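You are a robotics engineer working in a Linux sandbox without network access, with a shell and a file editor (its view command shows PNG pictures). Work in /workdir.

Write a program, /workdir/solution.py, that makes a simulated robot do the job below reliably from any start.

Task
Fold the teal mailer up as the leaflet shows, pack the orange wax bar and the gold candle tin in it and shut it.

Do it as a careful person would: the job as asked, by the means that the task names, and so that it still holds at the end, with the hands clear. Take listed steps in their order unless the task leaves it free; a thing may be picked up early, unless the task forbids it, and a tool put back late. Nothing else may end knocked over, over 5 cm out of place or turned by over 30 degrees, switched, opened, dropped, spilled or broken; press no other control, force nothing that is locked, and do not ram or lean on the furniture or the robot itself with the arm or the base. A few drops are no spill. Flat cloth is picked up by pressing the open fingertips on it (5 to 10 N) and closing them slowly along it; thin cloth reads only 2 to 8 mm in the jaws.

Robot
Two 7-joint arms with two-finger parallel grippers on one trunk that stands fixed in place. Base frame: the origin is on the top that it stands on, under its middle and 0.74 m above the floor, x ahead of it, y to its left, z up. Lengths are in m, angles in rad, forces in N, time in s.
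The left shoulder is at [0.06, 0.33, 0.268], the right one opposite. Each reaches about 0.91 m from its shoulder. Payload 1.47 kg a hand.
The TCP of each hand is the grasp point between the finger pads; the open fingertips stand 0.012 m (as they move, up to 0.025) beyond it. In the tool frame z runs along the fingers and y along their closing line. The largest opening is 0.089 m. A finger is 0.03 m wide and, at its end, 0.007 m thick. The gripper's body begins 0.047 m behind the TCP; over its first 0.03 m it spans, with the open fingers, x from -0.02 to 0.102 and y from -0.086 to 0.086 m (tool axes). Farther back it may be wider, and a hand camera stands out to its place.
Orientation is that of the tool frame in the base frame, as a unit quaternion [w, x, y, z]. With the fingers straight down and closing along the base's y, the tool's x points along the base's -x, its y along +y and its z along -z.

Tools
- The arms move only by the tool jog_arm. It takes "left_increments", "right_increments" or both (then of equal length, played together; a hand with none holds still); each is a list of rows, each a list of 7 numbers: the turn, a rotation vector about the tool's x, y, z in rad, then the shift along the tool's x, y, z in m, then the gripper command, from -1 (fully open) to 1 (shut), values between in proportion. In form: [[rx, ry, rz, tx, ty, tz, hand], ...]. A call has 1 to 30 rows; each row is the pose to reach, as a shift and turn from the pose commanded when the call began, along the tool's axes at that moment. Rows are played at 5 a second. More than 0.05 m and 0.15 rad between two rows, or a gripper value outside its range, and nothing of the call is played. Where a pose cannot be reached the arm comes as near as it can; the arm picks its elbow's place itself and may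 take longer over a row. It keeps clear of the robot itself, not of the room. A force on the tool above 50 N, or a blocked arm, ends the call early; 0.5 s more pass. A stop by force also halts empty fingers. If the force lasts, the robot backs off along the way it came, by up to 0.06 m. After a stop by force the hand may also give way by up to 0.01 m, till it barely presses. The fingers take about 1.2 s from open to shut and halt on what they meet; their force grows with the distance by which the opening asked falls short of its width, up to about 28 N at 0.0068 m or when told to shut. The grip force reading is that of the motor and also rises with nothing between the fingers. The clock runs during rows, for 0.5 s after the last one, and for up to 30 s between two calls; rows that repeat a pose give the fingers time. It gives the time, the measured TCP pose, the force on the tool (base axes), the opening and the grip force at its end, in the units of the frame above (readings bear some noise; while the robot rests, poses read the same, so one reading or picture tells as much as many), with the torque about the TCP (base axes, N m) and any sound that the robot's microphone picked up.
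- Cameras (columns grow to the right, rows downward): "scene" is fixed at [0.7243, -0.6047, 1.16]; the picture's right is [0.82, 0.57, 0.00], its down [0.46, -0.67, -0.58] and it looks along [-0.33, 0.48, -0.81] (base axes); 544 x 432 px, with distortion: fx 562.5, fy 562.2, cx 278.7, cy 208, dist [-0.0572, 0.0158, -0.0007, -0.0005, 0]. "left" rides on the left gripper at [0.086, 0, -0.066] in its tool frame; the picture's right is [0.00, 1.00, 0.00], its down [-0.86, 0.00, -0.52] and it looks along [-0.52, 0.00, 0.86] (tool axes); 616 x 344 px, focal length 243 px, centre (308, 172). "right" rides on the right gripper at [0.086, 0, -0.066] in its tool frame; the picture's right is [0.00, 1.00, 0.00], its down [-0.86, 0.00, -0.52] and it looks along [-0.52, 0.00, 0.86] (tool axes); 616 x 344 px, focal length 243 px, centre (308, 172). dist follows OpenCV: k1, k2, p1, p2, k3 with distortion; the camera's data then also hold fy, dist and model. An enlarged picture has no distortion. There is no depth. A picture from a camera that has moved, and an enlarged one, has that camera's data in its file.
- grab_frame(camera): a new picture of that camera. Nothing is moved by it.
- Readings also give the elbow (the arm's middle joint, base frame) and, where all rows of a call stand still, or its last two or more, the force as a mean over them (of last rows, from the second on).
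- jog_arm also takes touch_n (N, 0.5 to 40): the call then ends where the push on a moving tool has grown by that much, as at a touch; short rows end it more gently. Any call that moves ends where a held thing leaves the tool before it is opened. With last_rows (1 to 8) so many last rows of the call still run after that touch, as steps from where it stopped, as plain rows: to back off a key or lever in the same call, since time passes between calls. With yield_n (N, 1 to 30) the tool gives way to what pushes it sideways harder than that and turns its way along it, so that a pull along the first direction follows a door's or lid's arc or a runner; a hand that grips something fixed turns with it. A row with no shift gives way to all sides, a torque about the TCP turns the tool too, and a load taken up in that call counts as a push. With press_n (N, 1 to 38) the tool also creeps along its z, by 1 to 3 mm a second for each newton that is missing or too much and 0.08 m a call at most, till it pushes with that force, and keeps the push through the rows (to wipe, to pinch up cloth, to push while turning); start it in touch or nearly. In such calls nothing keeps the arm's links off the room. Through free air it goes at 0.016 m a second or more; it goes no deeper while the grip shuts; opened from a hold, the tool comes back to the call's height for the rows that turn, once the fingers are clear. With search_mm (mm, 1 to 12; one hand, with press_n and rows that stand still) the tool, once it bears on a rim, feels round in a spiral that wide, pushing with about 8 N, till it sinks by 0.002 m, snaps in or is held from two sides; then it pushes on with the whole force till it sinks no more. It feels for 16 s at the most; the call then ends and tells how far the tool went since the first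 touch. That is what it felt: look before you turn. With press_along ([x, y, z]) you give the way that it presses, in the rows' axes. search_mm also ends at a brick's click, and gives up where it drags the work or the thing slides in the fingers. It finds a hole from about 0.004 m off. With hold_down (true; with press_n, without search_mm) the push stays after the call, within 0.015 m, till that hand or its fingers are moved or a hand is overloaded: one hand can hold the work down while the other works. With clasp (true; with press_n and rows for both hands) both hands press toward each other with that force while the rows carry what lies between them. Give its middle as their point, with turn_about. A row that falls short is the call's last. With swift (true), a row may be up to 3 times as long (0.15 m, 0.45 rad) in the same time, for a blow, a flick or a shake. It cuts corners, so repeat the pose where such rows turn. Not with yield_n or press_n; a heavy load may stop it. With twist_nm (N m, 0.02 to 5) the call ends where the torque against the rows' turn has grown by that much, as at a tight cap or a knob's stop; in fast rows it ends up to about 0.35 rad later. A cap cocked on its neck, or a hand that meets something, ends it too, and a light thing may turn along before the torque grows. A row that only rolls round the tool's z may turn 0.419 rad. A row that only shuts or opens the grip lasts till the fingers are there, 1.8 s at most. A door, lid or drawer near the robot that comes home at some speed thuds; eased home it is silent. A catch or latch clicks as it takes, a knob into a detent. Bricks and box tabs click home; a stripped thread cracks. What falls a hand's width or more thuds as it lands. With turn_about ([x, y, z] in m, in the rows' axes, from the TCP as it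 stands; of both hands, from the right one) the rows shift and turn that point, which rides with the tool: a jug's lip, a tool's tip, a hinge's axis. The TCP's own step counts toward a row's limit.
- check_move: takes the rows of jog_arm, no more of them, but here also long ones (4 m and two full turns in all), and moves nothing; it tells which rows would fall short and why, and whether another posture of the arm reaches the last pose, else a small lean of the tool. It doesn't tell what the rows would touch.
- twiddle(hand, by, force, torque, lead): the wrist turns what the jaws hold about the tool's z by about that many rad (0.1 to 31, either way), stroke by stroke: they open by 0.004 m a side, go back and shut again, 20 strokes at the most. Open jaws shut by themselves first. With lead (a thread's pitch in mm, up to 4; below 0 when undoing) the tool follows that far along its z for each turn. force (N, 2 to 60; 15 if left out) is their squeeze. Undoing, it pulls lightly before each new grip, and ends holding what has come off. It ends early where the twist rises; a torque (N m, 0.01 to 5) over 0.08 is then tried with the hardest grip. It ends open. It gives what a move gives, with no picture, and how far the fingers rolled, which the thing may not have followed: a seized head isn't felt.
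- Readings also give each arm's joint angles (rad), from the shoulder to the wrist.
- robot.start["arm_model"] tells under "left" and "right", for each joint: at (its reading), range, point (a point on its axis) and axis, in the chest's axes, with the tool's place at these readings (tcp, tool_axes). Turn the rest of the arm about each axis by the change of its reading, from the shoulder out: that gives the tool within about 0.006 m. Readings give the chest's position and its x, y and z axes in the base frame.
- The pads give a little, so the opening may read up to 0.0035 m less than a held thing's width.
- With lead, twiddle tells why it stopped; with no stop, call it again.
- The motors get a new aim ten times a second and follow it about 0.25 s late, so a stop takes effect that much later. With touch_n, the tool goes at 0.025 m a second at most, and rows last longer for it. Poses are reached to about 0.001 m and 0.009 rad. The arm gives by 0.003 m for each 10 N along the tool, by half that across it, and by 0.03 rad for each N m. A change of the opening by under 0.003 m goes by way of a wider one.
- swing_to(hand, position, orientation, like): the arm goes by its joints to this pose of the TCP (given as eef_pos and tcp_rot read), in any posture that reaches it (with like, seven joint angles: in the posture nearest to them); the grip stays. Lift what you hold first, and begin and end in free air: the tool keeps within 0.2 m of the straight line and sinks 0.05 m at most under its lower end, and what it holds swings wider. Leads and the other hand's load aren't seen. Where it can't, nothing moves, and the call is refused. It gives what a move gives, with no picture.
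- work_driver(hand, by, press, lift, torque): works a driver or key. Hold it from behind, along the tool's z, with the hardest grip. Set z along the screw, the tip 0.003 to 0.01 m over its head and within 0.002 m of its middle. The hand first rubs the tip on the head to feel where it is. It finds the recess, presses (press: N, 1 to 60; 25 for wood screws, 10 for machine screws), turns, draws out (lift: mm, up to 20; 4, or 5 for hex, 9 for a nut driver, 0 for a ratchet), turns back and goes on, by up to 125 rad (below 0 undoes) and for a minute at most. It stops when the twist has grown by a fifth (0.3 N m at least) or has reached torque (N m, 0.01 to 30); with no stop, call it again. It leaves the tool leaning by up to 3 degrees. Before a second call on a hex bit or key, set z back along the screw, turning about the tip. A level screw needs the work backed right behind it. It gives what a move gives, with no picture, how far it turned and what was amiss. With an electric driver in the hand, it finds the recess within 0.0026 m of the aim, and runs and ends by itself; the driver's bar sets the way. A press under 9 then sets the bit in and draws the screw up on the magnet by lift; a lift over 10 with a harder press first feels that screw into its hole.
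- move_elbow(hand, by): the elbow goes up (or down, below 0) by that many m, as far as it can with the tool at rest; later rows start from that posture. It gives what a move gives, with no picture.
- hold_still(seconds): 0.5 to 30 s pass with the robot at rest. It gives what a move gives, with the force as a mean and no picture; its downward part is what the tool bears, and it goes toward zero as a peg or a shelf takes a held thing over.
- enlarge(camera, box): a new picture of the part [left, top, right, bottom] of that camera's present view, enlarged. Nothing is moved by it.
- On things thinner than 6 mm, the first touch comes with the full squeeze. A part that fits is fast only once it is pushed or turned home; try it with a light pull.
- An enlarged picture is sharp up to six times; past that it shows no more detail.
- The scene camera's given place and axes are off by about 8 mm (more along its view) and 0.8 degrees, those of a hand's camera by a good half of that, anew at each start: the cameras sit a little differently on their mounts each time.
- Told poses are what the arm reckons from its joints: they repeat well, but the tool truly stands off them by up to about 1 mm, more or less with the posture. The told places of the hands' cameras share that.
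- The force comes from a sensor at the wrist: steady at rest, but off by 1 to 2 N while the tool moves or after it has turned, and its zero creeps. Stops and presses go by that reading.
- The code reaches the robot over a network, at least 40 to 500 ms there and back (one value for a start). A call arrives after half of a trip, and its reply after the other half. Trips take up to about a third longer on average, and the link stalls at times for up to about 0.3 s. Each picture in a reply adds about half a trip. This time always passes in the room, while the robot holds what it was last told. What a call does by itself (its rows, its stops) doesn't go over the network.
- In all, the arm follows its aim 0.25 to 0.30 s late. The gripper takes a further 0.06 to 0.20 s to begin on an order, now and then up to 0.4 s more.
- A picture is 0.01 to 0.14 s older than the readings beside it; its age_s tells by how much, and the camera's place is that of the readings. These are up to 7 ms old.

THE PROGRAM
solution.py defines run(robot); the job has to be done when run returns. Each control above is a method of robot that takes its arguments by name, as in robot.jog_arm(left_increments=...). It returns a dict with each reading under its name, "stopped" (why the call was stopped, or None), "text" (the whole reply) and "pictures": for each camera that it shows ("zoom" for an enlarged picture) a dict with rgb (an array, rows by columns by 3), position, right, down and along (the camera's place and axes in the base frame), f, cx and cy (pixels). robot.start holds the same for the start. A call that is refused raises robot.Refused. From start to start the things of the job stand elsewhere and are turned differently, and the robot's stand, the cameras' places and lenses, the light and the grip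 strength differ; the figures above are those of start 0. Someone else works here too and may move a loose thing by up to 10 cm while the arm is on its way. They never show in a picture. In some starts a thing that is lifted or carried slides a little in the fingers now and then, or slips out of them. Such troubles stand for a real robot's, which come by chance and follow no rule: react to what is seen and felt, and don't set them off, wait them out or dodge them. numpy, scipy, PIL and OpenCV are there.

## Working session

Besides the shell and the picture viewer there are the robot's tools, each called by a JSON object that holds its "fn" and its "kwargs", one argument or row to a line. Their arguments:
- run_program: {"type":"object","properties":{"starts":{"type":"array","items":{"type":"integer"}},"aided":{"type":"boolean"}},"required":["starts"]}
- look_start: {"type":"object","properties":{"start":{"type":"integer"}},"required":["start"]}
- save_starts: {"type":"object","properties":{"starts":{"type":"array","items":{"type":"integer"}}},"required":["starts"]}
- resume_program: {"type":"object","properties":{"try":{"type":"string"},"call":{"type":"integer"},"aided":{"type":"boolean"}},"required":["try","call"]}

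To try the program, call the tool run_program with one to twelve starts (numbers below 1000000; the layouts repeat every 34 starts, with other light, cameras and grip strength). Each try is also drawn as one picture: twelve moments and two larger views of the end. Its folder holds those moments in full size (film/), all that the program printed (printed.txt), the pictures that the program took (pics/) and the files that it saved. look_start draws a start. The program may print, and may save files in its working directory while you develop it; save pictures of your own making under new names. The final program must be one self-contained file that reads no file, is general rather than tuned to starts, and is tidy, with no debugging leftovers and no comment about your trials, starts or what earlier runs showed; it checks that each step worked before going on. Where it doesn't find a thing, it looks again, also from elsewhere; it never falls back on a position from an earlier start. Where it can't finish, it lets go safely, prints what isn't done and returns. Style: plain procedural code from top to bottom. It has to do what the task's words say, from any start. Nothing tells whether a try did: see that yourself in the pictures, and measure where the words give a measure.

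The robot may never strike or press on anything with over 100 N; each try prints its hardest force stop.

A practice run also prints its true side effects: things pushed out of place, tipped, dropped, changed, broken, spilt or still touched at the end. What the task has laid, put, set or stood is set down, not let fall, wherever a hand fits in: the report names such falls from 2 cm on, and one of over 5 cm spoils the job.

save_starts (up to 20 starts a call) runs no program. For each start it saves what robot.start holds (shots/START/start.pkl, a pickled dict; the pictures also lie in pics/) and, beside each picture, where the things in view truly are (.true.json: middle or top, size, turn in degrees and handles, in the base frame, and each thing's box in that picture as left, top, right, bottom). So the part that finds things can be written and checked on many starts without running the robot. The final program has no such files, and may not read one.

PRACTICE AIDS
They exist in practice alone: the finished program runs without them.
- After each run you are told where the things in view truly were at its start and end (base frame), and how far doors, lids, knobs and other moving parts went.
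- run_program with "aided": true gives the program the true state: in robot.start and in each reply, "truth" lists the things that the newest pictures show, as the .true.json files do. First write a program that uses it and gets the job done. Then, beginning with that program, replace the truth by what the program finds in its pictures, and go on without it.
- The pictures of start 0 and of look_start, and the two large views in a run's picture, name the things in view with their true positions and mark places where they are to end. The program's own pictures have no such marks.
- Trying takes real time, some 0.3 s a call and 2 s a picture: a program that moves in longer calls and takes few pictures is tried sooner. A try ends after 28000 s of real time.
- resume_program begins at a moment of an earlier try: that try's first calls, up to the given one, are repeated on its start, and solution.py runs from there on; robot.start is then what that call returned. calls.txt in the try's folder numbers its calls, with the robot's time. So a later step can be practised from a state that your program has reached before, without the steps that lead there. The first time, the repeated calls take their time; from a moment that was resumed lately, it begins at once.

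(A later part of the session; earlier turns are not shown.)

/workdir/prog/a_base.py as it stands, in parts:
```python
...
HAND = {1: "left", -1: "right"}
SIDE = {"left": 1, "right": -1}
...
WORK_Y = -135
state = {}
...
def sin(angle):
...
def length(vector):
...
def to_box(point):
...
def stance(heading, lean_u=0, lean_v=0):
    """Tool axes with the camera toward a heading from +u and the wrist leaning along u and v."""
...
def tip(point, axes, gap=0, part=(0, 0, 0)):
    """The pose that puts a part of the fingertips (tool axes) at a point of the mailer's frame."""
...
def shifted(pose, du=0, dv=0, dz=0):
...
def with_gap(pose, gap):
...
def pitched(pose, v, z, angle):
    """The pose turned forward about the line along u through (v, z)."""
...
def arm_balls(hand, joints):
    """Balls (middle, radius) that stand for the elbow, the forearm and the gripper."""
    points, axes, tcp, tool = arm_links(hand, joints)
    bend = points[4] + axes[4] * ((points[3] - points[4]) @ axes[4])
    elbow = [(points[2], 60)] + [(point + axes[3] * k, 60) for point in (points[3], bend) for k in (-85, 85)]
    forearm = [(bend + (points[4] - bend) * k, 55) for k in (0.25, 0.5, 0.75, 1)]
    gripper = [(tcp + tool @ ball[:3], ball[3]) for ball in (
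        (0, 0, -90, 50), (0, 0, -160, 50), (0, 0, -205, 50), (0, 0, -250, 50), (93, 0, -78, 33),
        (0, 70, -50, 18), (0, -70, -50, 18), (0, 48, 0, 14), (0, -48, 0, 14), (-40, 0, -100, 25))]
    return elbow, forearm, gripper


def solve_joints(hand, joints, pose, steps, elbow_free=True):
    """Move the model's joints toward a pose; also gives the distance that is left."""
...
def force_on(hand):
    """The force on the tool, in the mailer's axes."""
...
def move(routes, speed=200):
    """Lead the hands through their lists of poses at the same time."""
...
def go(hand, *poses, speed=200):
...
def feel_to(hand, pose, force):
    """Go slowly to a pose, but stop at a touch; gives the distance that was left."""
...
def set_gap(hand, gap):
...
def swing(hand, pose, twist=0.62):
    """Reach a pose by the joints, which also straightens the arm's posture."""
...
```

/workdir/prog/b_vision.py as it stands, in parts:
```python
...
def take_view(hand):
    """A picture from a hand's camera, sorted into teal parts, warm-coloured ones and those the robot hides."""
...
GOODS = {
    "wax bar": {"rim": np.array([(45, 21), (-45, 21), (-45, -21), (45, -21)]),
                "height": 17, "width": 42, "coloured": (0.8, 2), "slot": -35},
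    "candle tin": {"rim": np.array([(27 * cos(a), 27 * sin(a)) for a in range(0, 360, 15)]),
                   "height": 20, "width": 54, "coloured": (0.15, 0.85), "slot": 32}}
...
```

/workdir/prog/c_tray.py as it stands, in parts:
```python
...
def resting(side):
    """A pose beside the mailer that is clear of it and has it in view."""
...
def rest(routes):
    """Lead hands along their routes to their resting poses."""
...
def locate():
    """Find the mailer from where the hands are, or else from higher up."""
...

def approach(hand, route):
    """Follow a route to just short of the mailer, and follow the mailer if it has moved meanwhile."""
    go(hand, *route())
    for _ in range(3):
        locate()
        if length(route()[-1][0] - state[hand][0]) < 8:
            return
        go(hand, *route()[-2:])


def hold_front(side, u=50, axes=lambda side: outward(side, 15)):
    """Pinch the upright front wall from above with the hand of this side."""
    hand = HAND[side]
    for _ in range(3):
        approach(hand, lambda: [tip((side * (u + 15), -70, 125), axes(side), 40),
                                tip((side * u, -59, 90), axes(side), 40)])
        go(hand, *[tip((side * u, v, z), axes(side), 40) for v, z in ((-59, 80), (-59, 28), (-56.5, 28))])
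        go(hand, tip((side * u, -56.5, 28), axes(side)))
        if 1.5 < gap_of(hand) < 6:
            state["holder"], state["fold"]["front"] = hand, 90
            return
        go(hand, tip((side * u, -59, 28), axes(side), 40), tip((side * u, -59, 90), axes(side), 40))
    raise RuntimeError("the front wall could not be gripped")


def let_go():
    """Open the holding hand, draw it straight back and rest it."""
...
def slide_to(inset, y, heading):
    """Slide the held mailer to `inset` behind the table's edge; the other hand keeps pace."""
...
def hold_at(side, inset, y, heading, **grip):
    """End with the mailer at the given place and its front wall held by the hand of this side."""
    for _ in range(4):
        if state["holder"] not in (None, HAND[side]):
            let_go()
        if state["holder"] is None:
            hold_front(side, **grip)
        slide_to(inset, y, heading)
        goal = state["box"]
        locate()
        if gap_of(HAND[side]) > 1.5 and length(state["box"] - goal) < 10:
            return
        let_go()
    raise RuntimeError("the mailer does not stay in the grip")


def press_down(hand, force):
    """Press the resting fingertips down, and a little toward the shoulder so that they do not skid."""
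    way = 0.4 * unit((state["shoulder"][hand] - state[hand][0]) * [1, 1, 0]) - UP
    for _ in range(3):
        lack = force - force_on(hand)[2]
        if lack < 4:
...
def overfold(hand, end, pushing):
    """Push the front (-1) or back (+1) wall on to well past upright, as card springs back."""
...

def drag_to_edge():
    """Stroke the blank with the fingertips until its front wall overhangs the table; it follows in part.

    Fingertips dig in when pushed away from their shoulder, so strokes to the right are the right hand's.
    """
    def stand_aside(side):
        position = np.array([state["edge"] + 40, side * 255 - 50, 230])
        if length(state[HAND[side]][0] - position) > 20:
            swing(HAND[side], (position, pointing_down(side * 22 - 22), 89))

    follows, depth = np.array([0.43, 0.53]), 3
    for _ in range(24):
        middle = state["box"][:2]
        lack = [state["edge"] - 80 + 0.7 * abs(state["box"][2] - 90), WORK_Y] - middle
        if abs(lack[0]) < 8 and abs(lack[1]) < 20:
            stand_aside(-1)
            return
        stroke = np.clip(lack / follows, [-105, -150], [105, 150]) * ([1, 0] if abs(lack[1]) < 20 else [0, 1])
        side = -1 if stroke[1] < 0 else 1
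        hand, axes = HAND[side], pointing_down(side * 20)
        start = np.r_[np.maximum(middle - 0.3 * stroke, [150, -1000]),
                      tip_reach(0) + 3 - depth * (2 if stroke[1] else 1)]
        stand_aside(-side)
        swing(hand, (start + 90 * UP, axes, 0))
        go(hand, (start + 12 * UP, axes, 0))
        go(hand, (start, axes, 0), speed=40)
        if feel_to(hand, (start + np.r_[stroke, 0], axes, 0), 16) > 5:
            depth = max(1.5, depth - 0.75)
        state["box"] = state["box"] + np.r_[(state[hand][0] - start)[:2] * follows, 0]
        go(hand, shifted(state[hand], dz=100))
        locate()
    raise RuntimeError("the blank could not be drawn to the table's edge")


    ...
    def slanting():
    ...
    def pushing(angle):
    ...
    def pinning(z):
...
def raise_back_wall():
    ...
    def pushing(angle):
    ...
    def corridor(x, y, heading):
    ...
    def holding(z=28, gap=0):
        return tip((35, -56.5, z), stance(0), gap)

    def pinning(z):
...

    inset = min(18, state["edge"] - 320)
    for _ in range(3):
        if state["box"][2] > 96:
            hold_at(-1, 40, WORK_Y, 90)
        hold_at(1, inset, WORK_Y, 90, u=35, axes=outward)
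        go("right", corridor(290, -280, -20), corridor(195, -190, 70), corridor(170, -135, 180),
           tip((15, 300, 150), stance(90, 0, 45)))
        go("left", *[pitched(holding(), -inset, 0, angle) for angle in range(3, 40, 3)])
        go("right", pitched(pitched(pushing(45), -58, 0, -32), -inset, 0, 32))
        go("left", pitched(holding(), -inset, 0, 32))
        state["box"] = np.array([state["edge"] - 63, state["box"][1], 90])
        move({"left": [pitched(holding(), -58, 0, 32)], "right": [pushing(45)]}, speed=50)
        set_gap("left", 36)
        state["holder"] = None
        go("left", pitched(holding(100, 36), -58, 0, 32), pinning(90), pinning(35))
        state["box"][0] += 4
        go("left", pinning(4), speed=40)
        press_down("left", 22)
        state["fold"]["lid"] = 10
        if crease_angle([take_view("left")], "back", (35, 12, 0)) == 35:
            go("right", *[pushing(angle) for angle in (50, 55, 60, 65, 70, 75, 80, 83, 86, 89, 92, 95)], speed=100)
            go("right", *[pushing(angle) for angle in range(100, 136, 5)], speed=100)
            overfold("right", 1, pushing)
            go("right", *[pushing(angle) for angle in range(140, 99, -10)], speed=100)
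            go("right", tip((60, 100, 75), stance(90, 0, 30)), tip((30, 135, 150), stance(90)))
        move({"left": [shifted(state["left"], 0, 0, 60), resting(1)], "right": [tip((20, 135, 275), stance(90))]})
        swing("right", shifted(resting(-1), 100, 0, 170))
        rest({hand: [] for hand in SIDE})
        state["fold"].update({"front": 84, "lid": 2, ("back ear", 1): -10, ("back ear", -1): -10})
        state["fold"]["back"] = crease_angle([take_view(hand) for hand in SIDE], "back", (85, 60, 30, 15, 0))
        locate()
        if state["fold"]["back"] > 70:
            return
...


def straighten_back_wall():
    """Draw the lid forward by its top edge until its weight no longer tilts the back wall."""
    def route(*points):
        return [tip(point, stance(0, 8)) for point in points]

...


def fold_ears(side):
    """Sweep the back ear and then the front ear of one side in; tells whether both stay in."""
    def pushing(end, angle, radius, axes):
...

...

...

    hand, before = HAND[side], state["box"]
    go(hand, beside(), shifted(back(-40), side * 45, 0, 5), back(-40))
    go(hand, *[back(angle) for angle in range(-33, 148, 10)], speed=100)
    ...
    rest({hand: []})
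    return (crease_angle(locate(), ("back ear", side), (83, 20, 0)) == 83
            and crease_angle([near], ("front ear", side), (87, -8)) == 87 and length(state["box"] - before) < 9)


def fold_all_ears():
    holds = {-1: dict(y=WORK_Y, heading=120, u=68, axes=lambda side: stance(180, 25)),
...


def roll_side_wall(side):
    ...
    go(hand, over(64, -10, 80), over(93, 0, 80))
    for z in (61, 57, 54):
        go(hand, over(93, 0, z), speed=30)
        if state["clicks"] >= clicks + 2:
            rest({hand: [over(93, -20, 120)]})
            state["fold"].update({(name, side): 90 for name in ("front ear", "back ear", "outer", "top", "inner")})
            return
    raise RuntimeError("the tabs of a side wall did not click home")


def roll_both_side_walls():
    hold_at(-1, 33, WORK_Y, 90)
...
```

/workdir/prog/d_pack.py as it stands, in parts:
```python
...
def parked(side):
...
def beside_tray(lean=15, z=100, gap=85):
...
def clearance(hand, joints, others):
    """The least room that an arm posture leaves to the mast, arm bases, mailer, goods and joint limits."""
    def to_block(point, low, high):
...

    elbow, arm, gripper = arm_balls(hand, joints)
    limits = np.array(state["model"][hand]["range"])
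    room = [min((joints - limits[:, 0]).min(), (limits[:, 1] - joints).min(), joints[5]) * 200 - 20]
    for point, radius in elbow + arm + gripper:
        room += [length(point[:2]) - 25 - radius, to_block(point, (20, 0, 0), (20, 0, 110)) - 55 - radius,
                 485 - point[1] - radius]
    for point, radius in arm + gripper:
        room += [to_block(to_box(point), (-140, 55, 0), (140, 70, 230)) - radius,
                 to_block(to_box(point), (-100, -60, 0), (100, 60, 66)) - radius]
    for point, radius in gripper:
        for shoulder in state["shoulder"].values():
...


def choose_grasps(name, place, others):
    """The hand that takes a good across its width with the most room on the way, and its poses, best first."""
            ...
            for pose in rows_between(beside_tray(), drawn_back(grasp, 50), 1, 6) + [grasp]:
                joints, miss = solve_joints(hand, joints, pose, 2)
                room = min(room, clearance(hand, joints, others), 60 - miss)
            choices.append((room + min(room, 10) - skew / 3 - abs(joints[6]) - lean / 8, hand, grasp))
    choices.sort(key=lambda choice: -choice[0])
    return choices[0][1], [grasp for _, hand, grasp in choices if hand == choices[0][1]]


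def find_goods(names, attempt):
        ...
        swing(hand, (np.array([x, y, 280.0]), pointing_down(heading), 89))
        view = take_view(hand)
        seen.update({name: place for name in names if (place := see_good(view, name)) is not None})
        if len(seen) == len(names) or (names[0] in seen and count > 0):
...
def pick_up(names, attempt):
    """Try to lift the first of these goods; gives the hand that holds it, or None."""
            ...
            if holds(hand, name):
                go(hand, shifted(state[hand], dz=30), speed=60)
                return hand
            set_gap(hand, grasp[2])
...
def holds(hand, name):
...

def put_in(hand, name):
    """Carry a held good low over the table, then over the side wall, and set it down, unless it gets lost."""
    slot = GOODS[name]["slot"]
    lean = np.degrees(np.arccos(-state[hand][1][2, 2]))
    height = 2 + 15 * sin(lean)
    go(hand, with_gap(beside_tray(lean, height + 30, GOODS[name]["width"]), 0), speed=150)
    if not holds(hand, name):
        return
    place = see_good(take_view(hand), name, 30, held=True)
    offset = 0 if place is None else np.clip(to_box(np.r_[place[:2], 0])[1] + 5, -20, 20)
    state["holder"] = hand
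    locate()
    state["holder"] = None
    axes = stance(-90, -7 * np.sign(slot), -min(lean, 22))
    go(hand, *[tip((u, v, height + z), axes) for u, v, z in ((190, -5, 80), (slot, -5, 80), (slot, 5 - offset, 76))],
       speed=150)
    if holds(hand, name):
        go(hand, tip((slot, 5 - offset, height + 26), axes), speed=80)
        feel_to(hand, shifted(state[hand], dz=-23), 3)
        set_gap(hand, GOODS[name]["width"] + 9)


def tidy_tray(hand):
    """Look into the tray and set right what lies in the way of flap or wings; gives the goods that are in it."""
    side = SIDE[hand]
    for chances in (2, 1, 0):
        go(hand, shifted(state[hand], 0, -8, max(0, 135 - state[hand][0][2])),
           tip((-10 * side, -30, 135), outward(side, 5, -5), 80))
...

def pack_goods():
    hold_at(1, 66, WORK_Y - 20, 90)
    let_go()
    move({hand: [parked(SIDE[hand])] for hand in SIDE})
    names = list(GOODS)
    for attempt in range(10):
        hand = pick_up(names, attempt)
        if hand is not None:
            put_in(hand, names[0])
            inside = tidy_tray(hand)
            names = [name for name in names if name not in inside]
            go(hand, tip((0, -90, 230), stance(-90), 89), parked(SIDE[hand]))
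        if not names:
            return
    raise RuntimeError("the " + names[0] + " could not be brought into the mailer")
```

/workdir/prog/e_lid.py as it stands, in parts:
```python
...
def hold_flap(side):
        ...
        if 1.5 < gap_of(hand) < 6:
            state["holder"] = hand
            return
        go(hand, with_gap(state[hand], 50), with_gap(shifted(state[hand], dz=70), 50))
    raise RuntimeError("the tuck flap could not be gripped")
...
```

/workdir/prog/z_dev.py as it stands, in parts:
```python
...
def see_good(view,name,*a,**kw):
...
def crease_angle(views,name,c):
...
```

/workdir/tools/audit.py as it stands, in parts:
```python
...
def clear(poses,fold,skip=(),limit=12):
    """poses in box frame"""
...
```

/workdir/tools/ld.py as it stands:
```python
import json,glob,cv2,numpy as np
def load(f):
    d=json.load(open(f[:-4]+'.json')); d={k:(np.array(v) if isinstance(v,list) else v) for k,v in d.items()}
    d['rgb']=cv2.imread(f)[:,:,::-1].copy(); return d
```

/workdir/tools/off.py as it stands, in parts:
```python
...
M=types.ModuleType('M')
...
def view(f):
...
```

```bash
cd /workdir && grep -H 'leant\|grasp' runs/060*/say.txt runs/058*/say.txt | cut -c6-200; python - <<'P'
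import json
for l in open('runs/060_start23/log.jsonl'):
    d=json.loads(l)
    if 269<=d['n']<=271 or 292<=d['n']<=301: print(d['n'],d['name'],d['r'].get('time_s'),d['r'].get('right_joint angles'),d['r'].get('right_elbow'),d['r'].get('right_eef_pos'),len(d['args'].get('right_increments',[])))
P
```

```text
060_start0/say.txt:   grasp right heading 36 lean 28
060_start0/say.txt:   grasp left heading -40 lean 12
060_start15/say.txt:   grasp right heading 22 lean 28
060_start15/say.txt:   grasp right heading 0 lean 20
060_start2/say.txt:   grasp right heading 76 lean 12
060_start2/say.txt:   grasp right heading -20 lean 28
060_start23/say.txt:   grasp right heading 27 lean 12
060_start23/say.txt:   grasp right heading 20 lean 20
060_start23/say.txt:295 459s pick_up R | lid=47 M(324 -157 36 88 33) bar(309 -190 40 0 33) !!['the right forearm leant on something, up to 23 N']
060_start23/say.txt:297 482s pick_up R | lid=26 M(333 -155 2 86 0) bar(321 -187 12 -3 0) !!['the right forearm leant on something, up to 7 N']
060_start4/say.txt:   grasp right heading -58 lean 28
060_start4/say.txt:   grasp right heading 60 lean 12
060_start7/say.txt:   grasp right heading -44 lean 28
060_start7/say.txt:   grasp right heading -20 lean 28
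060_start8/say.txt:   grasp right heading 83 lean 12
060_start8/say.txt:   grasp right heading -20 lean 28
060_start9/say.txt:   grasp right heading 11 lean 12
060_start9/say.txt:   grasp right heading 42 lean 20
060_start9/say.txt:   grasp right heading 40 lean 12
058_start13/say.txt:   grasp right heading -48 lean 28
058_start13/say.txt:   grasp left heading -60 lean 20
058_start17/say.txt:   grasp left heading -6 lean 28
058_start17/say.txt:   grasp right heading 0 lean 28
058_start19/say.txt:   grasp right heading -4 lean 20
058_start19/say.txt:   grasp left heading -40 lean 28
058_start22/say.txt:   grasp right heading -72 lean 12
058_start22/say.txt:   grasp right heading 0 lean 12
058_start24/say.txt:   grasp right heading -3 lean 28
058_start24/say.txt:   grasp left heading -40 lean 28
058_start28/say.txt:   grasp right heading -31 lean 28
058_start28/say.txt:   grasp left heading -23 lean 28
058_start28/say.txt:   grasp right heading 0 lean 12
058_start3/say.txt:   grasp right heading -66 lean 28
058_start3/say.txt:   grasp right heading -20 lean 28
058_start33/say.txt:   grasp left heading -3 lean 28
058_start33/say.txt:   grasp right heading -20 lean 28
058_start7/say.txt:   grasp right heading -44 lean 28
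058_start7/say.txt:   grasp right heading -20 lean 28
269 jog_arm 412.3 [0.759, 0.274, 0.084, 2.025, 0.204, 1.031, 0.719] [0.151, -0.2371, 0.536] [0.3433, 0.0443, 0.113] 5
270 check_move None None None None 2
271 jog_arm 414.5 [1.038, 0.607, 0.18, 1.634, 0.038, 1.068, 0.705] [0.1582, -0.145, 0.479] [0.246, 0.2017, 0.077] 5
292 jog_arm 454.2 [0.707, 0.264, 0.051, 1.56, 0.161, 1.511, 0.716] [0.1549, -0.2449, 0.5371] [0.4016, 0.0451, 0.273] 1
293 jog_arm 455.8 [0.808, 0.271, 0.038, 2.028, 0.209, 1.03, 0.705] [0.148, -0.2351, 0.5359] [0.3417, 0.0445, 0.1128] 5
294 check_move None None None None 2
295 jog_arm 458.7 [1.019, 1.321, 0.408, 0.403, -0.141, 1.682, 0.827] [0.1971, -0.0671, 0.294] [0.3063, 0.2844, 0.0737] 7
296 grab_frame None None None None 0
297 jog_arm 481.8 [1.012, 1.213, 0.298, 0.658, -0.03, 1.531, 0.81] [0.2021, -0.074, 0.3241] [0.2974, 0.2843, 0.0525] 2
298 jog_arm 483.6 [1.002, 1.18, 0.298, 0.792, -0.028, 1.431, 0.812] [0.203, -0.077, 0.3331] [0.2887, 0.2813, 0.0285] 5
299 jog_arm 485.7 [1.002, 1.18, 0.298, 0.794, -0.028, 1.431, 0.812] [0.203, -0.077, 0.3331] [0.2887, 0.2812, 0.0284] 1
300 jog_arm 486.9 [1.004, 1.145, 0.302, 0.771, -0.023, 1.487, 0.82] [0.2019, -0.079, 0.343] [0.2886, 0.2812, 0.0577] 3
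301 jog_arm 489.5 [0.571, 0.435, 0.264, 1.991, 0.168, 0.979, 0.696] [0.1951, -0.227, 0.513] [0.3462, 0.0441, 0.0582] 9
```

```bash
cd /workdir && grep -h -B1 -A1 'click' runs/060_start{9,4,0,8}/say.txt | grep -v '^--' | cut -c1-130; cat tools/gall.py; python tools/gall.py 2>&1 | tail -36 | cut -c1-170
```

```text
180 308s roll_side_wa L |  
181 309s roll_side_wa L e(-2 -1 6) Fl(1 2 9) | t+=80 i+=99 !!['click, click']
182 312s roll_side_wa L |  
203 344s roll_side_wa R |  
204 345s roll_side_wa R e(1 -1 5) Fr(1 4 13) | t-=81 i-=98 !!['click, click']
205 347s roll_side_wa R |  
167 304s roll_side_wa L |  
168 306s roll_side_wa L e(-1 -1 6) Fl(2 2 12) | t+=81 i+=98 !!['click, click']
169 308s roll_side_wa L |  
189 341s roll_side_wa R |  
190 342s roll_side_wa R e(1 -1 5) Fr(1 6 13) | t-=83 i-=96 !!['click, click']
191 344s roll_side_wa R |  
164 326s roll_side_wa L |  
165 328s roll_side_wa L e(-1 -1 6) Fl(2 2 10) | t+=82 i+=97 !!['click, click']
166 331s roll_side_wa L |  
186 366s roll_side_wa R |  
187 368s roll_side_wa R e(1 -1 5) Fr(0 4 12) | t-=86 i-=94 !!['click, click']
188 370s roll_side_wa R |  
190 328s roll_side_wa L |  
191 330s roll_side_wa L e(-1 -0 5) Fl(3 3 10) | t+=82 i+=98 !!['click, click']
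192 332s roll_side_wa L |  
212 364s roll_side_wa R |  
213 366s roll_side_wa R e(1 -0 6) Fr(1 5 14) | t-=85 i-=94 !!['click, click']
214 368s roll_side_wa R g78.8 |  
import sys,pickle; sys.path.insert(0,'/workdir/tools')
from off import *
M.state.update(pickle.load(open('runs/056_start13/stage5.pkl','rb'))[2])
src=open('prog/d_pack.py').read(); src=src[src.index('def choose_grasps'):src.index('def find_goods')].replace('hand, grasp))','hand, grasp+(room,skew,heading,lean)))'); exec(src,M.__dict__)
L={int(k):v for k,v in json.load(open('tools/layouts.json')).items()}
for n,e in {6:400,11:300,16:350,24:350,28:350}.items(): L[n]['edge']=e
for n,l in L.items():
    M.state['box']=np.array([l['edge']-66,-155,90.]); s=''
    for k,o,name in (('bar','tin','wax bar'),('tin',None,'candle tin')):
        if l[k]:
            t=time.time(); h,g=M.choose_grasps(name,np.array(l[k],float),[np.array(l[o])] if l.get(o) else [])
            if g[0][3]<20 or g[0][4]>0: s+=f' {k}{l[k][:2]} {h} room {g[0][3]:.0f} skew {g[0][4]} hd {(g[0][5]+180)%360-180:.0f} lean {g[0][6]};'
    if s: print(n,s)
print(time.time()-t)
1  bar[212, 272] right room 28 skew 30 hd 20 lean 28;
3  bar[259, 335] right room 13 skew 30 hd -66 lean 28;
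4  bar[176, 265] right room 8 skew 0 hd -58 lean 28;
5  bar[118, 197] left room 2 skew 30 hd -96 lean 28;
6  bar[55, 193] right room 10 skew 30 hd -39 lean 28;
7  bar[62, 224] right room 2 skew 0 hd -45 lean 28;
9  bar[116, 170] right room 10 skew 30 hd 12 lean 12;
10  tin[101, 129] right room 13 skew 0 hd 20 lean 28;
11  bar[221, 314] right room -10 skew 15 hd 54 lean 20; tin[5, 158] right room 7 skew 0 hd 0 lean 28;
13  bar[78, 227] right room 2 skew 15 hd -49 lean 28;
14  bar[199, 263] right room 25 skew 30 hd 19 lean 28;
15  bar[76, 148] right room 13 skew 0 hd 21 lean 28;
16  bar[237, 280] right room 30 skew 15 hd -13 lean 28;
17  bar[157, 147] left room 16 skew 30 hd -5 lean 28;
18  bar[194, -212] right room -44 skew 0 hd 55 lean 20; tin[185, -380] right room -44 skew 0 hd -60 lean 28;
19  bar[78, 135] right room 16 skew 0 hd -4 lean 20;
20  bar[185, 208] left room 25 skew 15 hd -31 lean 28;
21  tin[97, 196] right room 14 skew 0 hd -20 lean 28;
22  bar[145, 141] right room 1 skew 0 hd -72 lean 12;
23  bar[233, 194] right room 30 skew 30 hd 27 lean 12;
24  bar[218, 345] right room 17 skew 0 hd -3 lean 28;
25  bar[284, 213] left room 15 skew 30 hd -114 lean 28;
26  tin[85, 177] right room 12 skew 0 hd -20 lean 20;
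27  bar[63, 193] right room 11 skew 15 hd -40 lean 28;
28  bar[171, 291] right room 13 skew 30 hd -34 lean 28;
29  bar[216, 284] right room 20 skew 15 hd 2 lean 20;
32  bar[120, 139] right room 23 skew 30 hd 34 lean 28;
33  bar[51, 126] right room 0 skew 30 hd -4 lean 28;
0.40689802169799805
```

```bash
cd /workdir && cat > /tmp/g.py <<'P'
import sys,pickle; sys.path.insert(0,'/workdir/tools')
from off import *
np.set_printoptions(precision=2,suppress=True)
M.state.update(pickle.load(open('runs/060_start23/stage5.pkl','rb'))[2])
M.state['box']=np.array([336,-155,90.])
print(M.state['model']['right']['range'])
q=np.array([1.019, 1.321, 0.408, 0.403, -0.141, 1.682, 0.827]); print('real',M.clearance('right',q,[]))
for g in M.arm_balls('right',q)[:2]: print([(p.round(),r) for p,r in g])
src=open('prog/d_pack.py').read(); src=src[src.index('def choose_grasps'):src.index('def find_goods')].replace('hand, grasp))','hand, grasp+(room,skew,heading,lean,joints)))').replace('return choices[0][1], [','return choices\n    ['); exec(src,M.__dict__)
C=M.choose_grasps('candle tin',np.array([283,278,0.]),[])
for h in ('right','left'):
    for c in [c for c in C if c[1]==h][:4]: print(h,round(c[0]),c[2][3:])
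P
python /tmp/g.py
```

```text
[[-3.05433, 3.05433], [-2.02458, 2.05949], [-3.05433, 3.05433], [-0.05236, 3.15905], [-3.05433, 3.05433], [-1.65806, 3.10669], [-3.05433, 3.05433]]
real 45.81527962700321
[(array([209., -88., 340.]), 60), (array([ 268., -101.,  261.]), 60), (array([127., -33., 326.]), 60), (array([ 299., -104.,  332.]), 60), (array([158., -37., 397.]), 60)]
[(array([261.,   8., 354.]), 55), (array([294.,  86., 344.]), 55), (array([326., 165., 333.]), 55), (array([359., 243., 323.]), 55)]
right 37 (30, 0, 20, 20, array([1.07, 1.13, 0.12, 0.86, 0.13, 1.41, 0.75]))
right 36 (30, 0, 0, 20, array([1.05, 1.01, 0.1 , 1.1 , 0.24, 1.21, 1.  ]))
right 36 (30, 0, -20, 20, array([1.06, 0.89, 0.07, 1.33, 0.35, 1.  , 1.25]))
right 36 (30, 0, -40, 20, array([1.09, 0.79, 0.04, 1.53, 0.44, 0.79, 1.5 ]))
left 36 (30, 0, -40, 28, array([ 0.53,  0.04, -0.16,  2.66, -0.18,  0.91, -0.18]))
left 36 (30, 0, -60, 28, array([ 0.57, -0.  , -0.11,  2.72, -0.35,  0.87, -0.3 ]))
left 33 (np.float64(26.215688507375887), 0, -20, 28, array([ 0.48,  0.06, -0.21,  2.64, -0.03,  0.93, -0.06]))
left 30 (np.float64(23.732521394905234), 0, -80, 28, array([ 0.6 , -0.07, -0.07,  2.81, -0.52,  0.81, -0.42]))
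```

```bash
cd /workdir && python - <<'P'
import sys; sys.path.insert(0,'tools'); from ed import *
rep('''    elbow, arm, gripper = arm_balls(hand, joints)
    limits = np.array(state["model"][hand]["range"])
    room = [min((joints - limits[:, 0]).min(), (limits[:, 1] - joints).min(), joints[5]) * 200 - 20]
    for point, radius in elbow + arm + gripper:
        room += [length(point[:2]) - 25 - radius, to_block(point, (20, 0, 0), (20, 0, 110)) - 55 - radius,
                 485 - point[1] - radius]
    for point, radius in arm + gripper:
        room += [to_block(to_box(point), (-140, 55, 0), (140, 70, 230)) - radius,
                 to_block(to_box(point), (-100, -60, 0), (100, 60, 66)) - radius]
''','''    arm, gripper = arm_balls(hand, joints)
    low, high = np.array(state["model"][hand]["range"]).T
    room = [min(*(joints - low), *(high - joints), joints[3] - 0.6, joints[5]) * 200 - 20]
    for point, radius in arm + gripper:
        room += [length(point[:2]) - 25 - radius, to_block(point, (20, 0, 0), (20, 0, 110)) - 55 - radius,
                 to_block(to_box(point), (-140, 55, 0), (140, 70, 170)) - radius,
                 to_block(to_box(point), (-85, 55, 0), (85, 70, 230)) - radius,
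                 to_block(to_box(point), (-100, -60, 0), (100, 60, 66)) - radius, 485 - point[1] - radius]
''')
rep('''    """Balls (middle, radius) that stand for the elbow, the forearm and the gripper."""''','''    """Balls (middle, radius) that stand for the arm, and those for the gripper."""''')
rep("    return elbow, forearm, gripper","    return elbow + forearm, gripper")
rep("joints, miss = solve_joints(hand, joints, pose, 2)","joints, miss = solve_joints(hand, joints, pose, 3)")
rep('''            choices.append((room + min(room, 10) - skew / 3 - abs(joints[6]) - lean / 8, hand, grasp))''',
'''            strain = skew / 3 + lean / 8 + abs(joints[6]) + 4 * max(0, 1.8 - joints[3])
            choices.append((room + min(room, 10) - strain, hand, grasp))''')
P
cat tools/off.py | head -20; tools/mk; python tools/gall.py 2>&1 | tail -36 | cut -c1-170
```

```text
# offline helpers: load the program, feed it saved pictures
import sys,glob,json,os,time; sys.path.insert(0,'/workdir/tools')
from ld import *
import types
M=types.ModuleType('M')
for f in sorted(glob.glob('/workdir/prog/[a-y]_*.py')): exec(compile(open(f).read(),f,'exec'),M.__dict__)
np.set_printoptions(precision=2,suppress=True,linewidth=200)
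def reset(): M.state.update(white={},mounts={h:np.zeros(6) for h in M.SIDE},fold={},box=np.array([220,-70,90.]))
def view(f):
    h='left' if 'left' in f else 'right'; M.command=lambda *a,**k:{'pictures':{h:load(f)}}; v=M.take_view(h); v['file']=f; return v
def draw(v,sc=1):
    S=M.state; im=v['rgb'][:,:,::-1].copy(); im[v['hidden']]=(90,0,90); im=cv2.resize(im,None,fx=sc,fy=sc); sh=M.folded_panels(S['fold'])
    ch,n,off=M.match_outline(v,S['box'],sh,S['mounts'],3); px=M.outline_pixels(v,S['box'],sh,S['mounts'])[ch]
    for p,o in zip(px,off): cv2.circle(im,tuple(np.round((p+.5)*sc-.5).astype(int)),1,(0,255,255) if abs(o)<2 else (0,0,255),-1)
    cv2.putText(im,os.path.basename(v['file'])[:-4],(3,14),0,0.5,(255,0,0),1)
    return im
def sheet(I,c=2):
    I=I+[I[0]*0]*(-len(I)%c); cv2.imwrite('/workdir/view/a.png',np.vstack([np.hstack(I[k:k+c]) for k in range(0,len(I),c)]))
1  bar[212, 272] right room 20 skew 30 hd 20 lean 20;
3  bar[259, 335] right room 13 skew 30 hd -66 lean 28;
4  bar[176, 265] right room 8 skew 0 hd -58 lean 28;
5  bar[118, 197] left room 2 skew 30 hd -96 lean 28;
6  bar[55, 193] right room 10 skew 30 hd -39 lean 28;
7  bar[62, 224] right room 2 skew 0 hd -45 lean 28;
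9  bar[116, 170] right room 10 skew 30 hd 12 lean 12;
10  tin[101, 129] right room 13 skew 0 hd 20 lean 28;
11  bar[221, 314] left room -14 skew 30 hd -81 lean 28; tin[5, 158] right room 7 skew 0 hd 0 lean 28;
13  bar[78, 227] right room 2 skew 15 hd -49 lean 28;
14  bar[199, 263] right room 25 skew 30 hd 19 lean 28;
15  bar[76, 148] right room 13 skew 0 hd 21 lean 28;
17  bar[157, 147] left room 16 skew 30 hd -5 lean 28;
18  bar[194, -212] right room -42 skew 0 hd 55 lean 20; tin[185, -380] right room -44 skew 0 hd -60 lean 28;
19  bar[78, 135] right room 16 skew 0 hd -4 lean 20;
20  bar[185, 208] left room 25 skew 15 hd -31 lean 28;
21  tin[97, 196] right room 14 skew 0 hd -20 lean 28;
22  bar[145, 141] right room 1 skew 0 hd -72 lean 12;
23  bar[233, 194] right room 30 skew 30 hd 27 lean 12;
24  bar[218, 345] right room 22 skew 15 hd -18 lean 28;
25  bar[284, 213] left room 15 skew 30 hd -114 lean 28;
26  tin[85, 177] right room 12 skew 0 hd -20 lean 20;
27  bar[63, 193] right room 11 skew 15 hd -40 lean 28;
28  bar[171, 291] right room 13 skew 30 hd -34 lean 28;
29  bar[216, 284] right room 20 skew 15 hd 2 lean 20;
32  bar[120, 139] right room 23 skew 30 hd 34 lean 28;
33  bar[51, 126] right room 0 skew 30 hd -4 lean 28;
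0.6318552494049072
```

```bash
cd /workdir && sed -n '/^== 5/,$p' runs/059_start11/say.txt | grep -v '|  $' | head -12 | cut -c1-170; python - <<'P'
import json
for l in open('runs/059_start11/log.jsonl'):
    d=json.loads(l)
    if 238<=d['n']<=246 and d['name']=='jog_arm': print(d['n'],d['r'].get('right_joint angles'),d['r'].get('left_joint angles'))
P
sed -i "s/np.array(\[336,-155,90.\])/np.array([235,-155,90.])/; s/C=M.choose.*/C=M.choose_grasps('wax bar',np.array([221,314,-111.]),[])/; /^q=\|^for g in\|^print(M.state/d" /tmp/g.py; python /tmp/g.py
```

```text
== 5 pack_goods call 224 edge 301.0 F=90 B=84 fe-=90 fe+=90 be-=90 be+=90 o-=90 t-=83 i-=96 o+=90 t+=82 i+=97 lid=3 w+=-3 M(268 -136 2 90 0) bar(221 314 9 -111 0) tin(5 1
225 389s slide_to L g2.8 R | M(236 -157 2 90 0) 
227   fit 0.77 (234.6 -153.6 89.2) d(-0 1 -1) err(-1.4 3.4 -0.8) lid=2 back=85 o+=93
232   see wax bar  (220 315 69) true(221 314 9 69)
232   see candle tin  (5 163 35) true(5 158 10 178)
   grasp right heading 39 lean 20
237 check_move right hand would fall short: row 1, 2 (row 1: the arm is stretched; short by 0.034 m and 0.087 rad; no clear posture reaches the last pose from here; 
238 check_move right hand would fall short: row 1, 2 (row 1: the arm is stretched; short by 0.047 m and 0.157 rad; no clear posture reaches the last pose from here; 
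239 check_move every row is in reach
241   see wax bar  (218 311 68) true(221 314 9 69)
244 444s pick_up R g42.0 | bar(221 313 9 -141 0) 
245 445s pick_up R g42.0 | bar(221 313 37 -141 0) 
240 [1.157, 1.227, 0.394, 0.562, -0.244, 1.555, 0.672] [-0.518, 0.068, 0.677, 1.484, -0.04, 1.604, 0.154]
242 [1.112, 1.145, 0.403, 0.799, -0.244, 1.41, 0.696] [-0.518, 0.068, 0.677, 1.484, -0.04, 1.604, 0.154]
243 [1.103, 1.147, 0.4, 0.873, -0.248, 1.339, 0.703] [-0.518, 0.068, 0.677, 1.484, -0.04, 1.604, 0.154]
244 [1.1, 1.14, 0.401, 0.88, -0.246, 1.335, 0.702] [-0.518, 0.068, 0.677, 1.484, -0.04, 1.604, 0.154]
245 [1.108, 1.117, 0.403, 0.836, -0.237, 1.405, 0.702] [-0.518, 0.068, 0.677, 1.484, -0.04, 1.604, 0.154]
246 [0.627, 0.216, 0.414, 2.33, 0.14, 0.723, 0.937] [-0.518, 0.068, 0.677, 1.484, -0.04, 1.604, 0.154]
right -49 (-21.31445717975876, 0, np.float64(69.0), 12, array([ 1.27,  1.26,  0.15,  0.6 , -0.12,  1.49,  0.15]))
right -62 (np.float64(-23.017757123514798), 30, np.float64(39.0), 12, array([1.23, 1.15, 0.12, 0.82, 0.01, 1.35, 0.6 ]))
right -63 (-25.896639940278504, 15, np.float64(84.0), 12, array([ 1.28,  1.26,  0.17,  0.6 , -0.18,  1.49, -0.08]))
right -67 (-25.667637246013108, 30, np.float64(-81.0), 28, array([1.31, 0.69, 0.03, 1.82, 0.76, 0.25, 2.04]))
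left -43 (np.float64(-14.566640897706122), 30, np.float64(-81.0), 28, array([ 0.47, -0.33,  0.1 ,  3.06, -0.47,  0.8 , -0.46]))
left -47 (np.float64(-22.105727235254562), 0, np.float64(69.0), 20, array([-0.05, -0.5 , -0.27,  3.16,  0.24,  0.69,  0.73]))
left -51 (np.float64(-21.351923891929403), 15, np.float64(54.0), 20, array([ 0.02, -0.42, -0.26,  3.1 ,  0.19,  0.72,  0.58]))
left -51 (np.float64(-19.279931941563746), 30, np.float64(39.0), 20, array([ 0.08, -0.36, -0.24,  3.05,  0.13,  0.75,  0.43]))
```

```bash
cd /workdir && for s in 0 2 4 7 8 9 15; do sed -n '/^== 7/,$p' runs/060_start$s/say.txt | grep -oE '^==|(lid|tk|F)=[0-9-]+|^[0-9]+ ' | tr '\n' ' ' | cut -c1-150; echo; done; grep -h 'feel_to.*bar\|feel_to.*tin\|set_right\|(3,) (\|(30,)' runs/060_start{0,2,4,7,8,9,15}/say.txt | cut -c1-100 | head -60
```

```text
== F=90 lid=4 tk=57 293  lid=6 tk=61 294  lid=68 tk=109 295  tk=104 296  297  298  lid=91 tk=88 299  300  302  lid=87 == F=89 lid=91 tk=88 

== F=90 lid=2 tk=58 312  313  lid=66 tk=112 314  lid=62 tk=106 315  lid=64 316  317  lid=76 tk=101 318  lid=91 tk=88 319  320  321  323  lid=93 == F=8

== F=90 lid=3 tk=58 298  tk=60 299  lid=69 tk=107 300  tk=104 301  302  303  lid=91 tk=88 304  305  307  lid=91 == F=89 lid=91 tk=88 

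== F=90 lid=3 tk=58 312  tk=61 313  lid=68 tk=109 314  tk=104 315  316  lid=91 tk=88 317  318  319  321  lid=85 == F=89 lid=91 tk=88 

== F=90 lid=3 tk=58 320  tk=60 321  lid=69 tk=109 322  tk=104 323  324  325  lid=91 tk=88 326  327  328  330  lid=93 == F=89 lid=91 tk=88 

== F=90 lid=3 tk=58 321  tk=61 322  lid=65 tk=110 323  lid=68 tk=104 324  325  326  lid=91 tk=88 327  328  330  lid=92 == F=89 lid=91 tk=88 

== F=90 lid=4 tk=56 297  tk=61 298  lid=65 tk=112 299  lid=67 tk=104 300  301  302  lid=91 tk=88 303  304  306  lid=87 == F=89 lid=91 tk=88 

210   see wax bar (30,) (339 43 -1) true(342 44 37 0)
215 423s feel_to R e(-0 0 7) g42.0 | bar(335 -191 18 2 9) !!['STOP stopped in row 5 (right hand): th
218   see wax bar (3,) (335 -191 1) true(335 -191 12 2)
218   see candle tin (3,) (317 158 8) true(314 165 10 108)
234   see candle tin (30,) (336 42 38) true(339 43 40 148)
239 470s feel_to L g54.0 | tin(335 -124 16 148 7) !!['STOP stopped in row 5 (left hand): the force o
242   see wax bar (3,) (337 -198 2) true(335 -192 12 2)
242   see candle tin (3,) (337 -126 1) true(335 -124 13 148)
229   see wax bar (30,) (343 44 0) true(346 45 39 0)
234 397s feel_to R g42.0 | bar(334 -193 14 -178 7) !!['STOP stopped in row 5 (right hand): the force
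237   see wax bar (3,) (333 -191 1) true(334 -193 12 2)
253   see candle tin (30,) (337 41 37) true(343 42 40 117)
258 442s feel_to R g53.6 | tin(337 -128 17 -65 8) !!['STOP stopped in row 5 (right hand): the force 
261   see wax bar (3,) (333 -194 0) true(334 -196 12 0)
261   see candle tin (3,) (336 -123 1) true(337 -128 13 115)
213   see wax bar (30,) (340 45 0) true(342 47 39 0)
218 389s feel_to R e(-0 1 6) g41.9 | bar(334 -191 18 3 8) !!['STOP stopped in row 5 (right hand): th
221   see wax bar (3,) (335 -190 2) true(335 -191 12 2)
237   see candle tin (30,) (337 42 38) true(341 44 40 11)
242 445s feel_to R g53.6 | tin(337 -125 16 10 7) !!['STOP stopped in row 5 (right hand): the force o
245   see wax bar (3,) (335 -193 2) true(335 -193 12 2)
245   see candle tin (3,) (335 -121 3) true(337 -126 13 10)
228   see wax bar (30,) (294 45 0) true(299 46 38 179)
233 395s feel_to R e(-0 -0 15) g42.0 | bar(282 -193 27 4 17) !!['STOP stopped in row 4 (right hand):
236   see wax bar (3,) (281 -190 2) true(284 -194 12 2)
252   see candle tin (30,) (288 41 34) true(292 42 40 135)
257 438s feel_to R g53.6 | tin(282 -130 17 134 9) !!['STOP stopped in row 5 (right hand): the force 
260   see wax bar (3,) (282 -193 1) true(285 -197 12 2)
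260   see candle tin (3,) (279 -123 41) true(282 -130 13 133)
236   see wax bar (30,) (339 45 0) true(341 45 38 0)
241 411s feel_to R g42.0 | bar(331 -192 14 -178 7) !!['STOP stopped in row 5 (right hand): the force
244   see wax bar (3,) (329 -191 1) true(330 -193 12 2)
260   see candle tin (30,) (332 42 17) true(336 42 40 118)
265 455s feel_to R g53.6 | tin(333 -125 17 -64 8) !!['STOP stopped in row 5 (right hand): the force 
268   see wax bar (3,) (329 -191 1) true(330 -193 12 2)
268   see candle tin (3,) (332 -120 32) true(333 -125 13 116)
237   see wax bar (30,) (342 48 0) true(345 46 38 0)
242 418s feel_to R g42.1 | bar(332 -192 14 2 7) !!['STOP stopped in row 5 (right hand): the force on
245   see wax bar (3,) (331 -189 1) true(332 -192 12 2)
261   see candle tin (30,) (332 45 22) true(338 43 41 120)
266 462s feel_to R g53.6 | tin(337 -125 16 118 7) 
269   see wax bar (3,) (331 -189 1) true(332 -193 12 1)
269   see candle tin (3,) (337 -118 1) true(338 -126 13 117)
207   see wax bar (30,) (340 44 0) true(342 46 39 179)
212 350s feel_to R e(0 -0 6) g42.0 | bar(332 -192 18 -178 8) !!['STOP stopped in row 5 (right hand):
215   see wax bar (3,) (332 -192 1) true(332 -193 12 1)
231   see candle tin (30,) (334 42 53) true(337 43 40 71)
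236 401s feel_to R g54.4 | tin(334 -125 16 70 6) !!['STOP stopped in row 5 (right hand): the force o
239   see wax bar (3,) (332 -192 1) true(332 -193 12 1)
239   see candle tin (3,) (334 -122 8) true(334 -126 13 69)
```

```bash
cd /workdir && cp -r prog prog_060 && python - <<'P'
import sys; sys.path.insert(0,'tools'); from ed import *
# drag
rep("follows, depth = np.array([0.43, 0.53]), 3","follows, depth, guard = np.array([0.43, 0.53]), 3, 18")
rep('''axes, 0), 16) > 5:
            depth = max(1.5, depth - 0.75)''','''axes, 0), guard) > 5:
            depth, guard = max(1.5, depth - 0.75), min(26, guard + 2)''')
rep('''    for _ in range(4):
        drag_to_edge()
        before = state["box"]
        move({"left": [pinning(45)], "right": [tip((-24, -160, 60), slanting())]})
        locate()
        if length(state["box"] - before) < 8:
            go("left", pinning(12), pinning(-3), speed=50)
            press_down("left", 20)
            go("right", tip((-24, -142, -22), slanting(), 0, (-15, 0, 0)), pushing(-8))
            go("right", *[pushing(angle) for angle in range(0, 136, 5)], speed=100)
            overfold("right", -1, pushing)
            go("right", *[pushing(angle) for angle in range(140, 60, -10)], speed=100)
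            state["fold"].update({"front": 84, ("front ear", 1): -8, ("front ear", -1): -8})
        rest({hand: [shifted(state[hand], dz=80)] for hand in SIDE})
        if "front" in state["fold"] and crease_angle(locate(), "front", (84, 45, 0)) == 84:
            return
        state["fold"].clear()
    raise RuntimeError("the front wall does not stand")
''','''    drag_to_edge()
    move({"left": [pinning(45)], "right": [tip((-24, -160, 60), slanting())]})
    confirm_place()
    go("left", pinning(12), pinning(-3), speed=50)
    press_down("left", 20)
    go("right", tip((-24, -142, -22), slanting(), 0, (-15, 0, 0)), pushing(-8))
    go("right", *[pushing(angle) for angle in range(0, 136, 5)], speed=100)
    overfold("right", -1, pushing)
    go("right", *[pushing(angle) for angle in range(140, 60, -10)], speed=100)
    state["fold"].update({"front": 84, ("front ear", 1): -8, ("front ear", -1): -8})
    rest({hand: [shifted(state[hand], dz=80)] for hand in SIDE})
    confirm_crease(locate(), "front", (84, 45, 0))
''')
s=open('prog/c_tray.py').read()
a=s.index('    for _ in range(3):\n        if state["box"][2] > 96:'); b=s.index('\n\ndef straighten_back_wall')
s=s[:a]+'''    if state["box"][2] > 96:
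        hold_at(-1, 40, WORK_Y, 90)
    hold_at(1, inset, WORK_Y, 90, u=35, axes=outward)
    go("right", corridor(290, -280, -20), corridor(195, -190, 70), corridor(170, -135, 180),
       tip((15, 300, 150), stance(90, 0, 45)))
    go("left", *[pitched(holding(), -inset, 0, angle) for angle in range(3, 40, 3)])
    go("right", pitched(pitched(pushing(45), -58, 0, -32), -inset, 0, 32))
    go("left", pitched(holding(), -inset, 0, 32))
    state["box"] = np.array([state["edge"] - 63, state["box"][1], 90])
    move({"left": [pitched(holding(), -58, 0, 32)], "right": [pushing(45)]}, speed=50)
    set_gap("left", 36)
    state["holder"] = None
    go("left", pitched(holding(100, 36), -58, 0, 32), pinning(90), pinning(35))
    state["box"][0] += 4
    go("left", pinning(4), speed=40)
    press_down("left", 22)
    state["fold"]["lid"] = 10
    if crease_angle([take_view("left")], "back", (35, 12, 0)) == 35:
        go("right", *[pushing(angle) for angle in (50, 55, 60, 65, 70, 75, 80, 83, 86, 89, 92, 95)], speed=100)
        go("right", *[pushing(angle) for angle in range(100, 136, 5)], speed=100)
        overfold("right", 1, pushing)
        go("right", *[pushing(angle) for angle in range(140, 99, -10)], speed=100)
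        go("right", tip((60, 100, 75), stance(90, 0, 30)), tip((30, 135, 150), stance(90)))
    move({"left": [shifted(state["left"], 0, 0, 60), resting(1)], "right": [tip((20, 135, 275), stance(90))]})
    swing("right", shifted(resting(-1), 100, 0, 170))
    rest({hand: [] for hand in SIDE})
    state["fold"].update({"front": 84, "lid": 2, ("back ear", 1): -10, ("back ear", -1): -10})
    confirm_crease([take_view(hand) for hand in SIDE], "back", (85, 60, 30, 15, 0))
    locate()
'''+s[b:]
open('prog/c_tray.py','w').write(s)
rep('''def approach(hand, route):''','''def confirm_place():
    """Make sure that the mailer lies where it was thought to; gives the views."""
    before, views = state["box"], locate()
    if length(state["box"] - before) > 9:
        raise RuntimeError("the mailer has shifted")
    return views


def confirm_crease(views, name, candidates):
    """Make sure that a crease stands at the first of these angles rather than at another."""
    seen = crease_angle(views, name, candidates)
    if seen != candidates[0]:
        state["fold"][name] = seen
        raise RuntimeError(f"the crease {name} is not folded")


def approach(hand, route):''')
# ears
rep('''    """Sweep the back ear and then the front ear of one side in; tells whether both stay in."""''','''    """Sweep the back ear and then the front ear of one side in."""''')
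rep('''    hand, before = HAND[side], state["box"]
''','''    hand = HAND[side]
    if side < 0:
        hold_at(1, 35, WORK_Y, 120, u=68, axes=lambda side: stance(180, 25))
    else:
        hold_at(-1, 35, WORK_Y + 25, 70)
''')
rep('''    return (crease_angle(locate(), ("back ear", side), (83, 20, 0)) == 83
            and crease_angle([near], ("front ear", side), (87, -8)) == 87 and length(state["box"] - before) < 9)
''','''    confirm_crease(confirm_place(), ("back ear", side), (83, 20, 0))
    confirm_crease([near], ("front ear", side), (87, -8))
    slide_to(37, WORK_Y, 93)
''')
fn('fold_all_ears','')
s=open('prog/c_tray.py').read(); open('prog/c_tray.py','w').write(s[:s.index('def roll_both_side_walls')])
rep('''    hand = HAND[side]
    clicks = state["clicks"]
''','''    hand, clicks = HAND[side], state["clicks"]
    hold_at(-side, 33, WORK_Y, 90)
    if side > 0:
        straighten_back_wall()
''')
rep('''    for z in (61, 57, 54):
        go(hand, over(93, 0, z), speed=30)
        if state["clicks"] >= clicks + 2:
            rest({hand: [over(93, -20, 120)]})
            state["fold"].update({(name, side): 90 for name in ("front ear", "back ear", "outer", "top", "inner")})
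            return
    raise RuntimeError("the tabs of a side wall did not click home")
''','''    for z in (60, 57, 54):
        go(hand, over(93, 0, z), speed=30)
        if force_on(hand)[2] > 19 and state["clicks"] >= clicks + 2:
            break
    rest({hand: [over(93, -20, 120)]})
    if state["clicks"] < clicks + 2:
        raise RuntimeError("the tabs of a side wall did not click home")
    state["fold"].update({(name, side): 90 for name in ("front ear", "back ear", "outer", "top", "inner")})
''')
# packing
fn('put_in','''
def put_in(hand, name):
    """Carry a held good low over the table, then over the side wall, and set it down, unless it gets lost."""
    def over(u, v, z):
        return tip((u, v, height + z), stance(-90, -7 * np.sign(slot), -min(lean, 22)))

    slot, width = GOODS[name]["slot"], GOODS[name]["width"]
    lean = np.degrees(np.arccos(-state[hand][1][2, 2]))
    height = 2 + 15 * sin(lean)
    go(hand, with_gap(beside_tray(lean, height + 30, width), 0), speed=150)
    if not holds(hand, name):
        return
    place = see_good(take_view(hand), name, 30, held=True)
    v = 5 if place is None else np.clip(-to_box(np.r_[place[:2], 0])[1], -15, 25)
    locate()
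    go(hand, shifted(state[hand], dz=50), speed=150)
    for _ in range(2):
        approach(hand, lambda: [over(slot, -5, 80), over(slot, v, 76)])
        go(hand, over(slot, v, 76))
        if not holds(hand, name) or feel_to(hand, over(slot, v, 3), 3) < 25:
            break
        go(hand, over(slot, v, 80), speed=80)
    else:
        go(hand, over(210, -5, 80), speed=150)
        feel_to(hand, over(210, -5, 0), 3)
    set_gap(hand, width + 9)
''')
rep('''                go(hand, shifted(state[hand], dz=30), speed=60)
''','''                state["holder"] = hand
                go(hand, shifted(state[hand], dz=30), speed=60)
''')
rep('''        view = take_view(hand)
        inside =''','''        view = next(view for view in locate() if view["hand"] == hand)
        inside =''')
fn('pack_goods','''
def pack_goods():
    hold_at(1, 66, WORK_Y - 20, 90)
    let_go()
    move({hand: [parked(SIDE[hand])] for hand in SIDE})
    for attempt in range(7):
        names = state["unpacked"]
        hand = pick_up(names, attempt)
        if hand is not None:
            put_in(hand, names[0])
            state["holder"] = None
            inside = tidy_tray(hand)
            state["unpacked"] = [name for name in names if name not in inside]
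            go(hand, tip((0, -90, 230), stance(-90), 89), parked(SIDE[hand]))
        if not state["unpacked"]:
            return
    raise RuntimeError("the " + names[0] + " could not be brought into the mailer")
''')
P
sed -n '/^def fold_wing(/,$p' prog/e_lid.py | head -5; grep -n "STEPS\[k\]" prog/z_dev.py | cut -c1-150
```

```text
def fold_wing(side):
    def pushing(angle):
        point = on_lid(side * 87.2, 66) + [side * (42 * cos(angle) + 1.5 * sin(angle)),
                                           1.5 * cos(angle) - 42 * sin(angle), 0]
        axes = outward(side, np.interp(angle, [0, 70], [3, 15]), np.interp(angle, [30, 150], [-8, -30]))
67:        _say('==',k,STEPS[k][1].__name__,'call',_D['n'],'edge',state.get('edge'),_angles(True))
68:        try: STEPS[k][1]()
```

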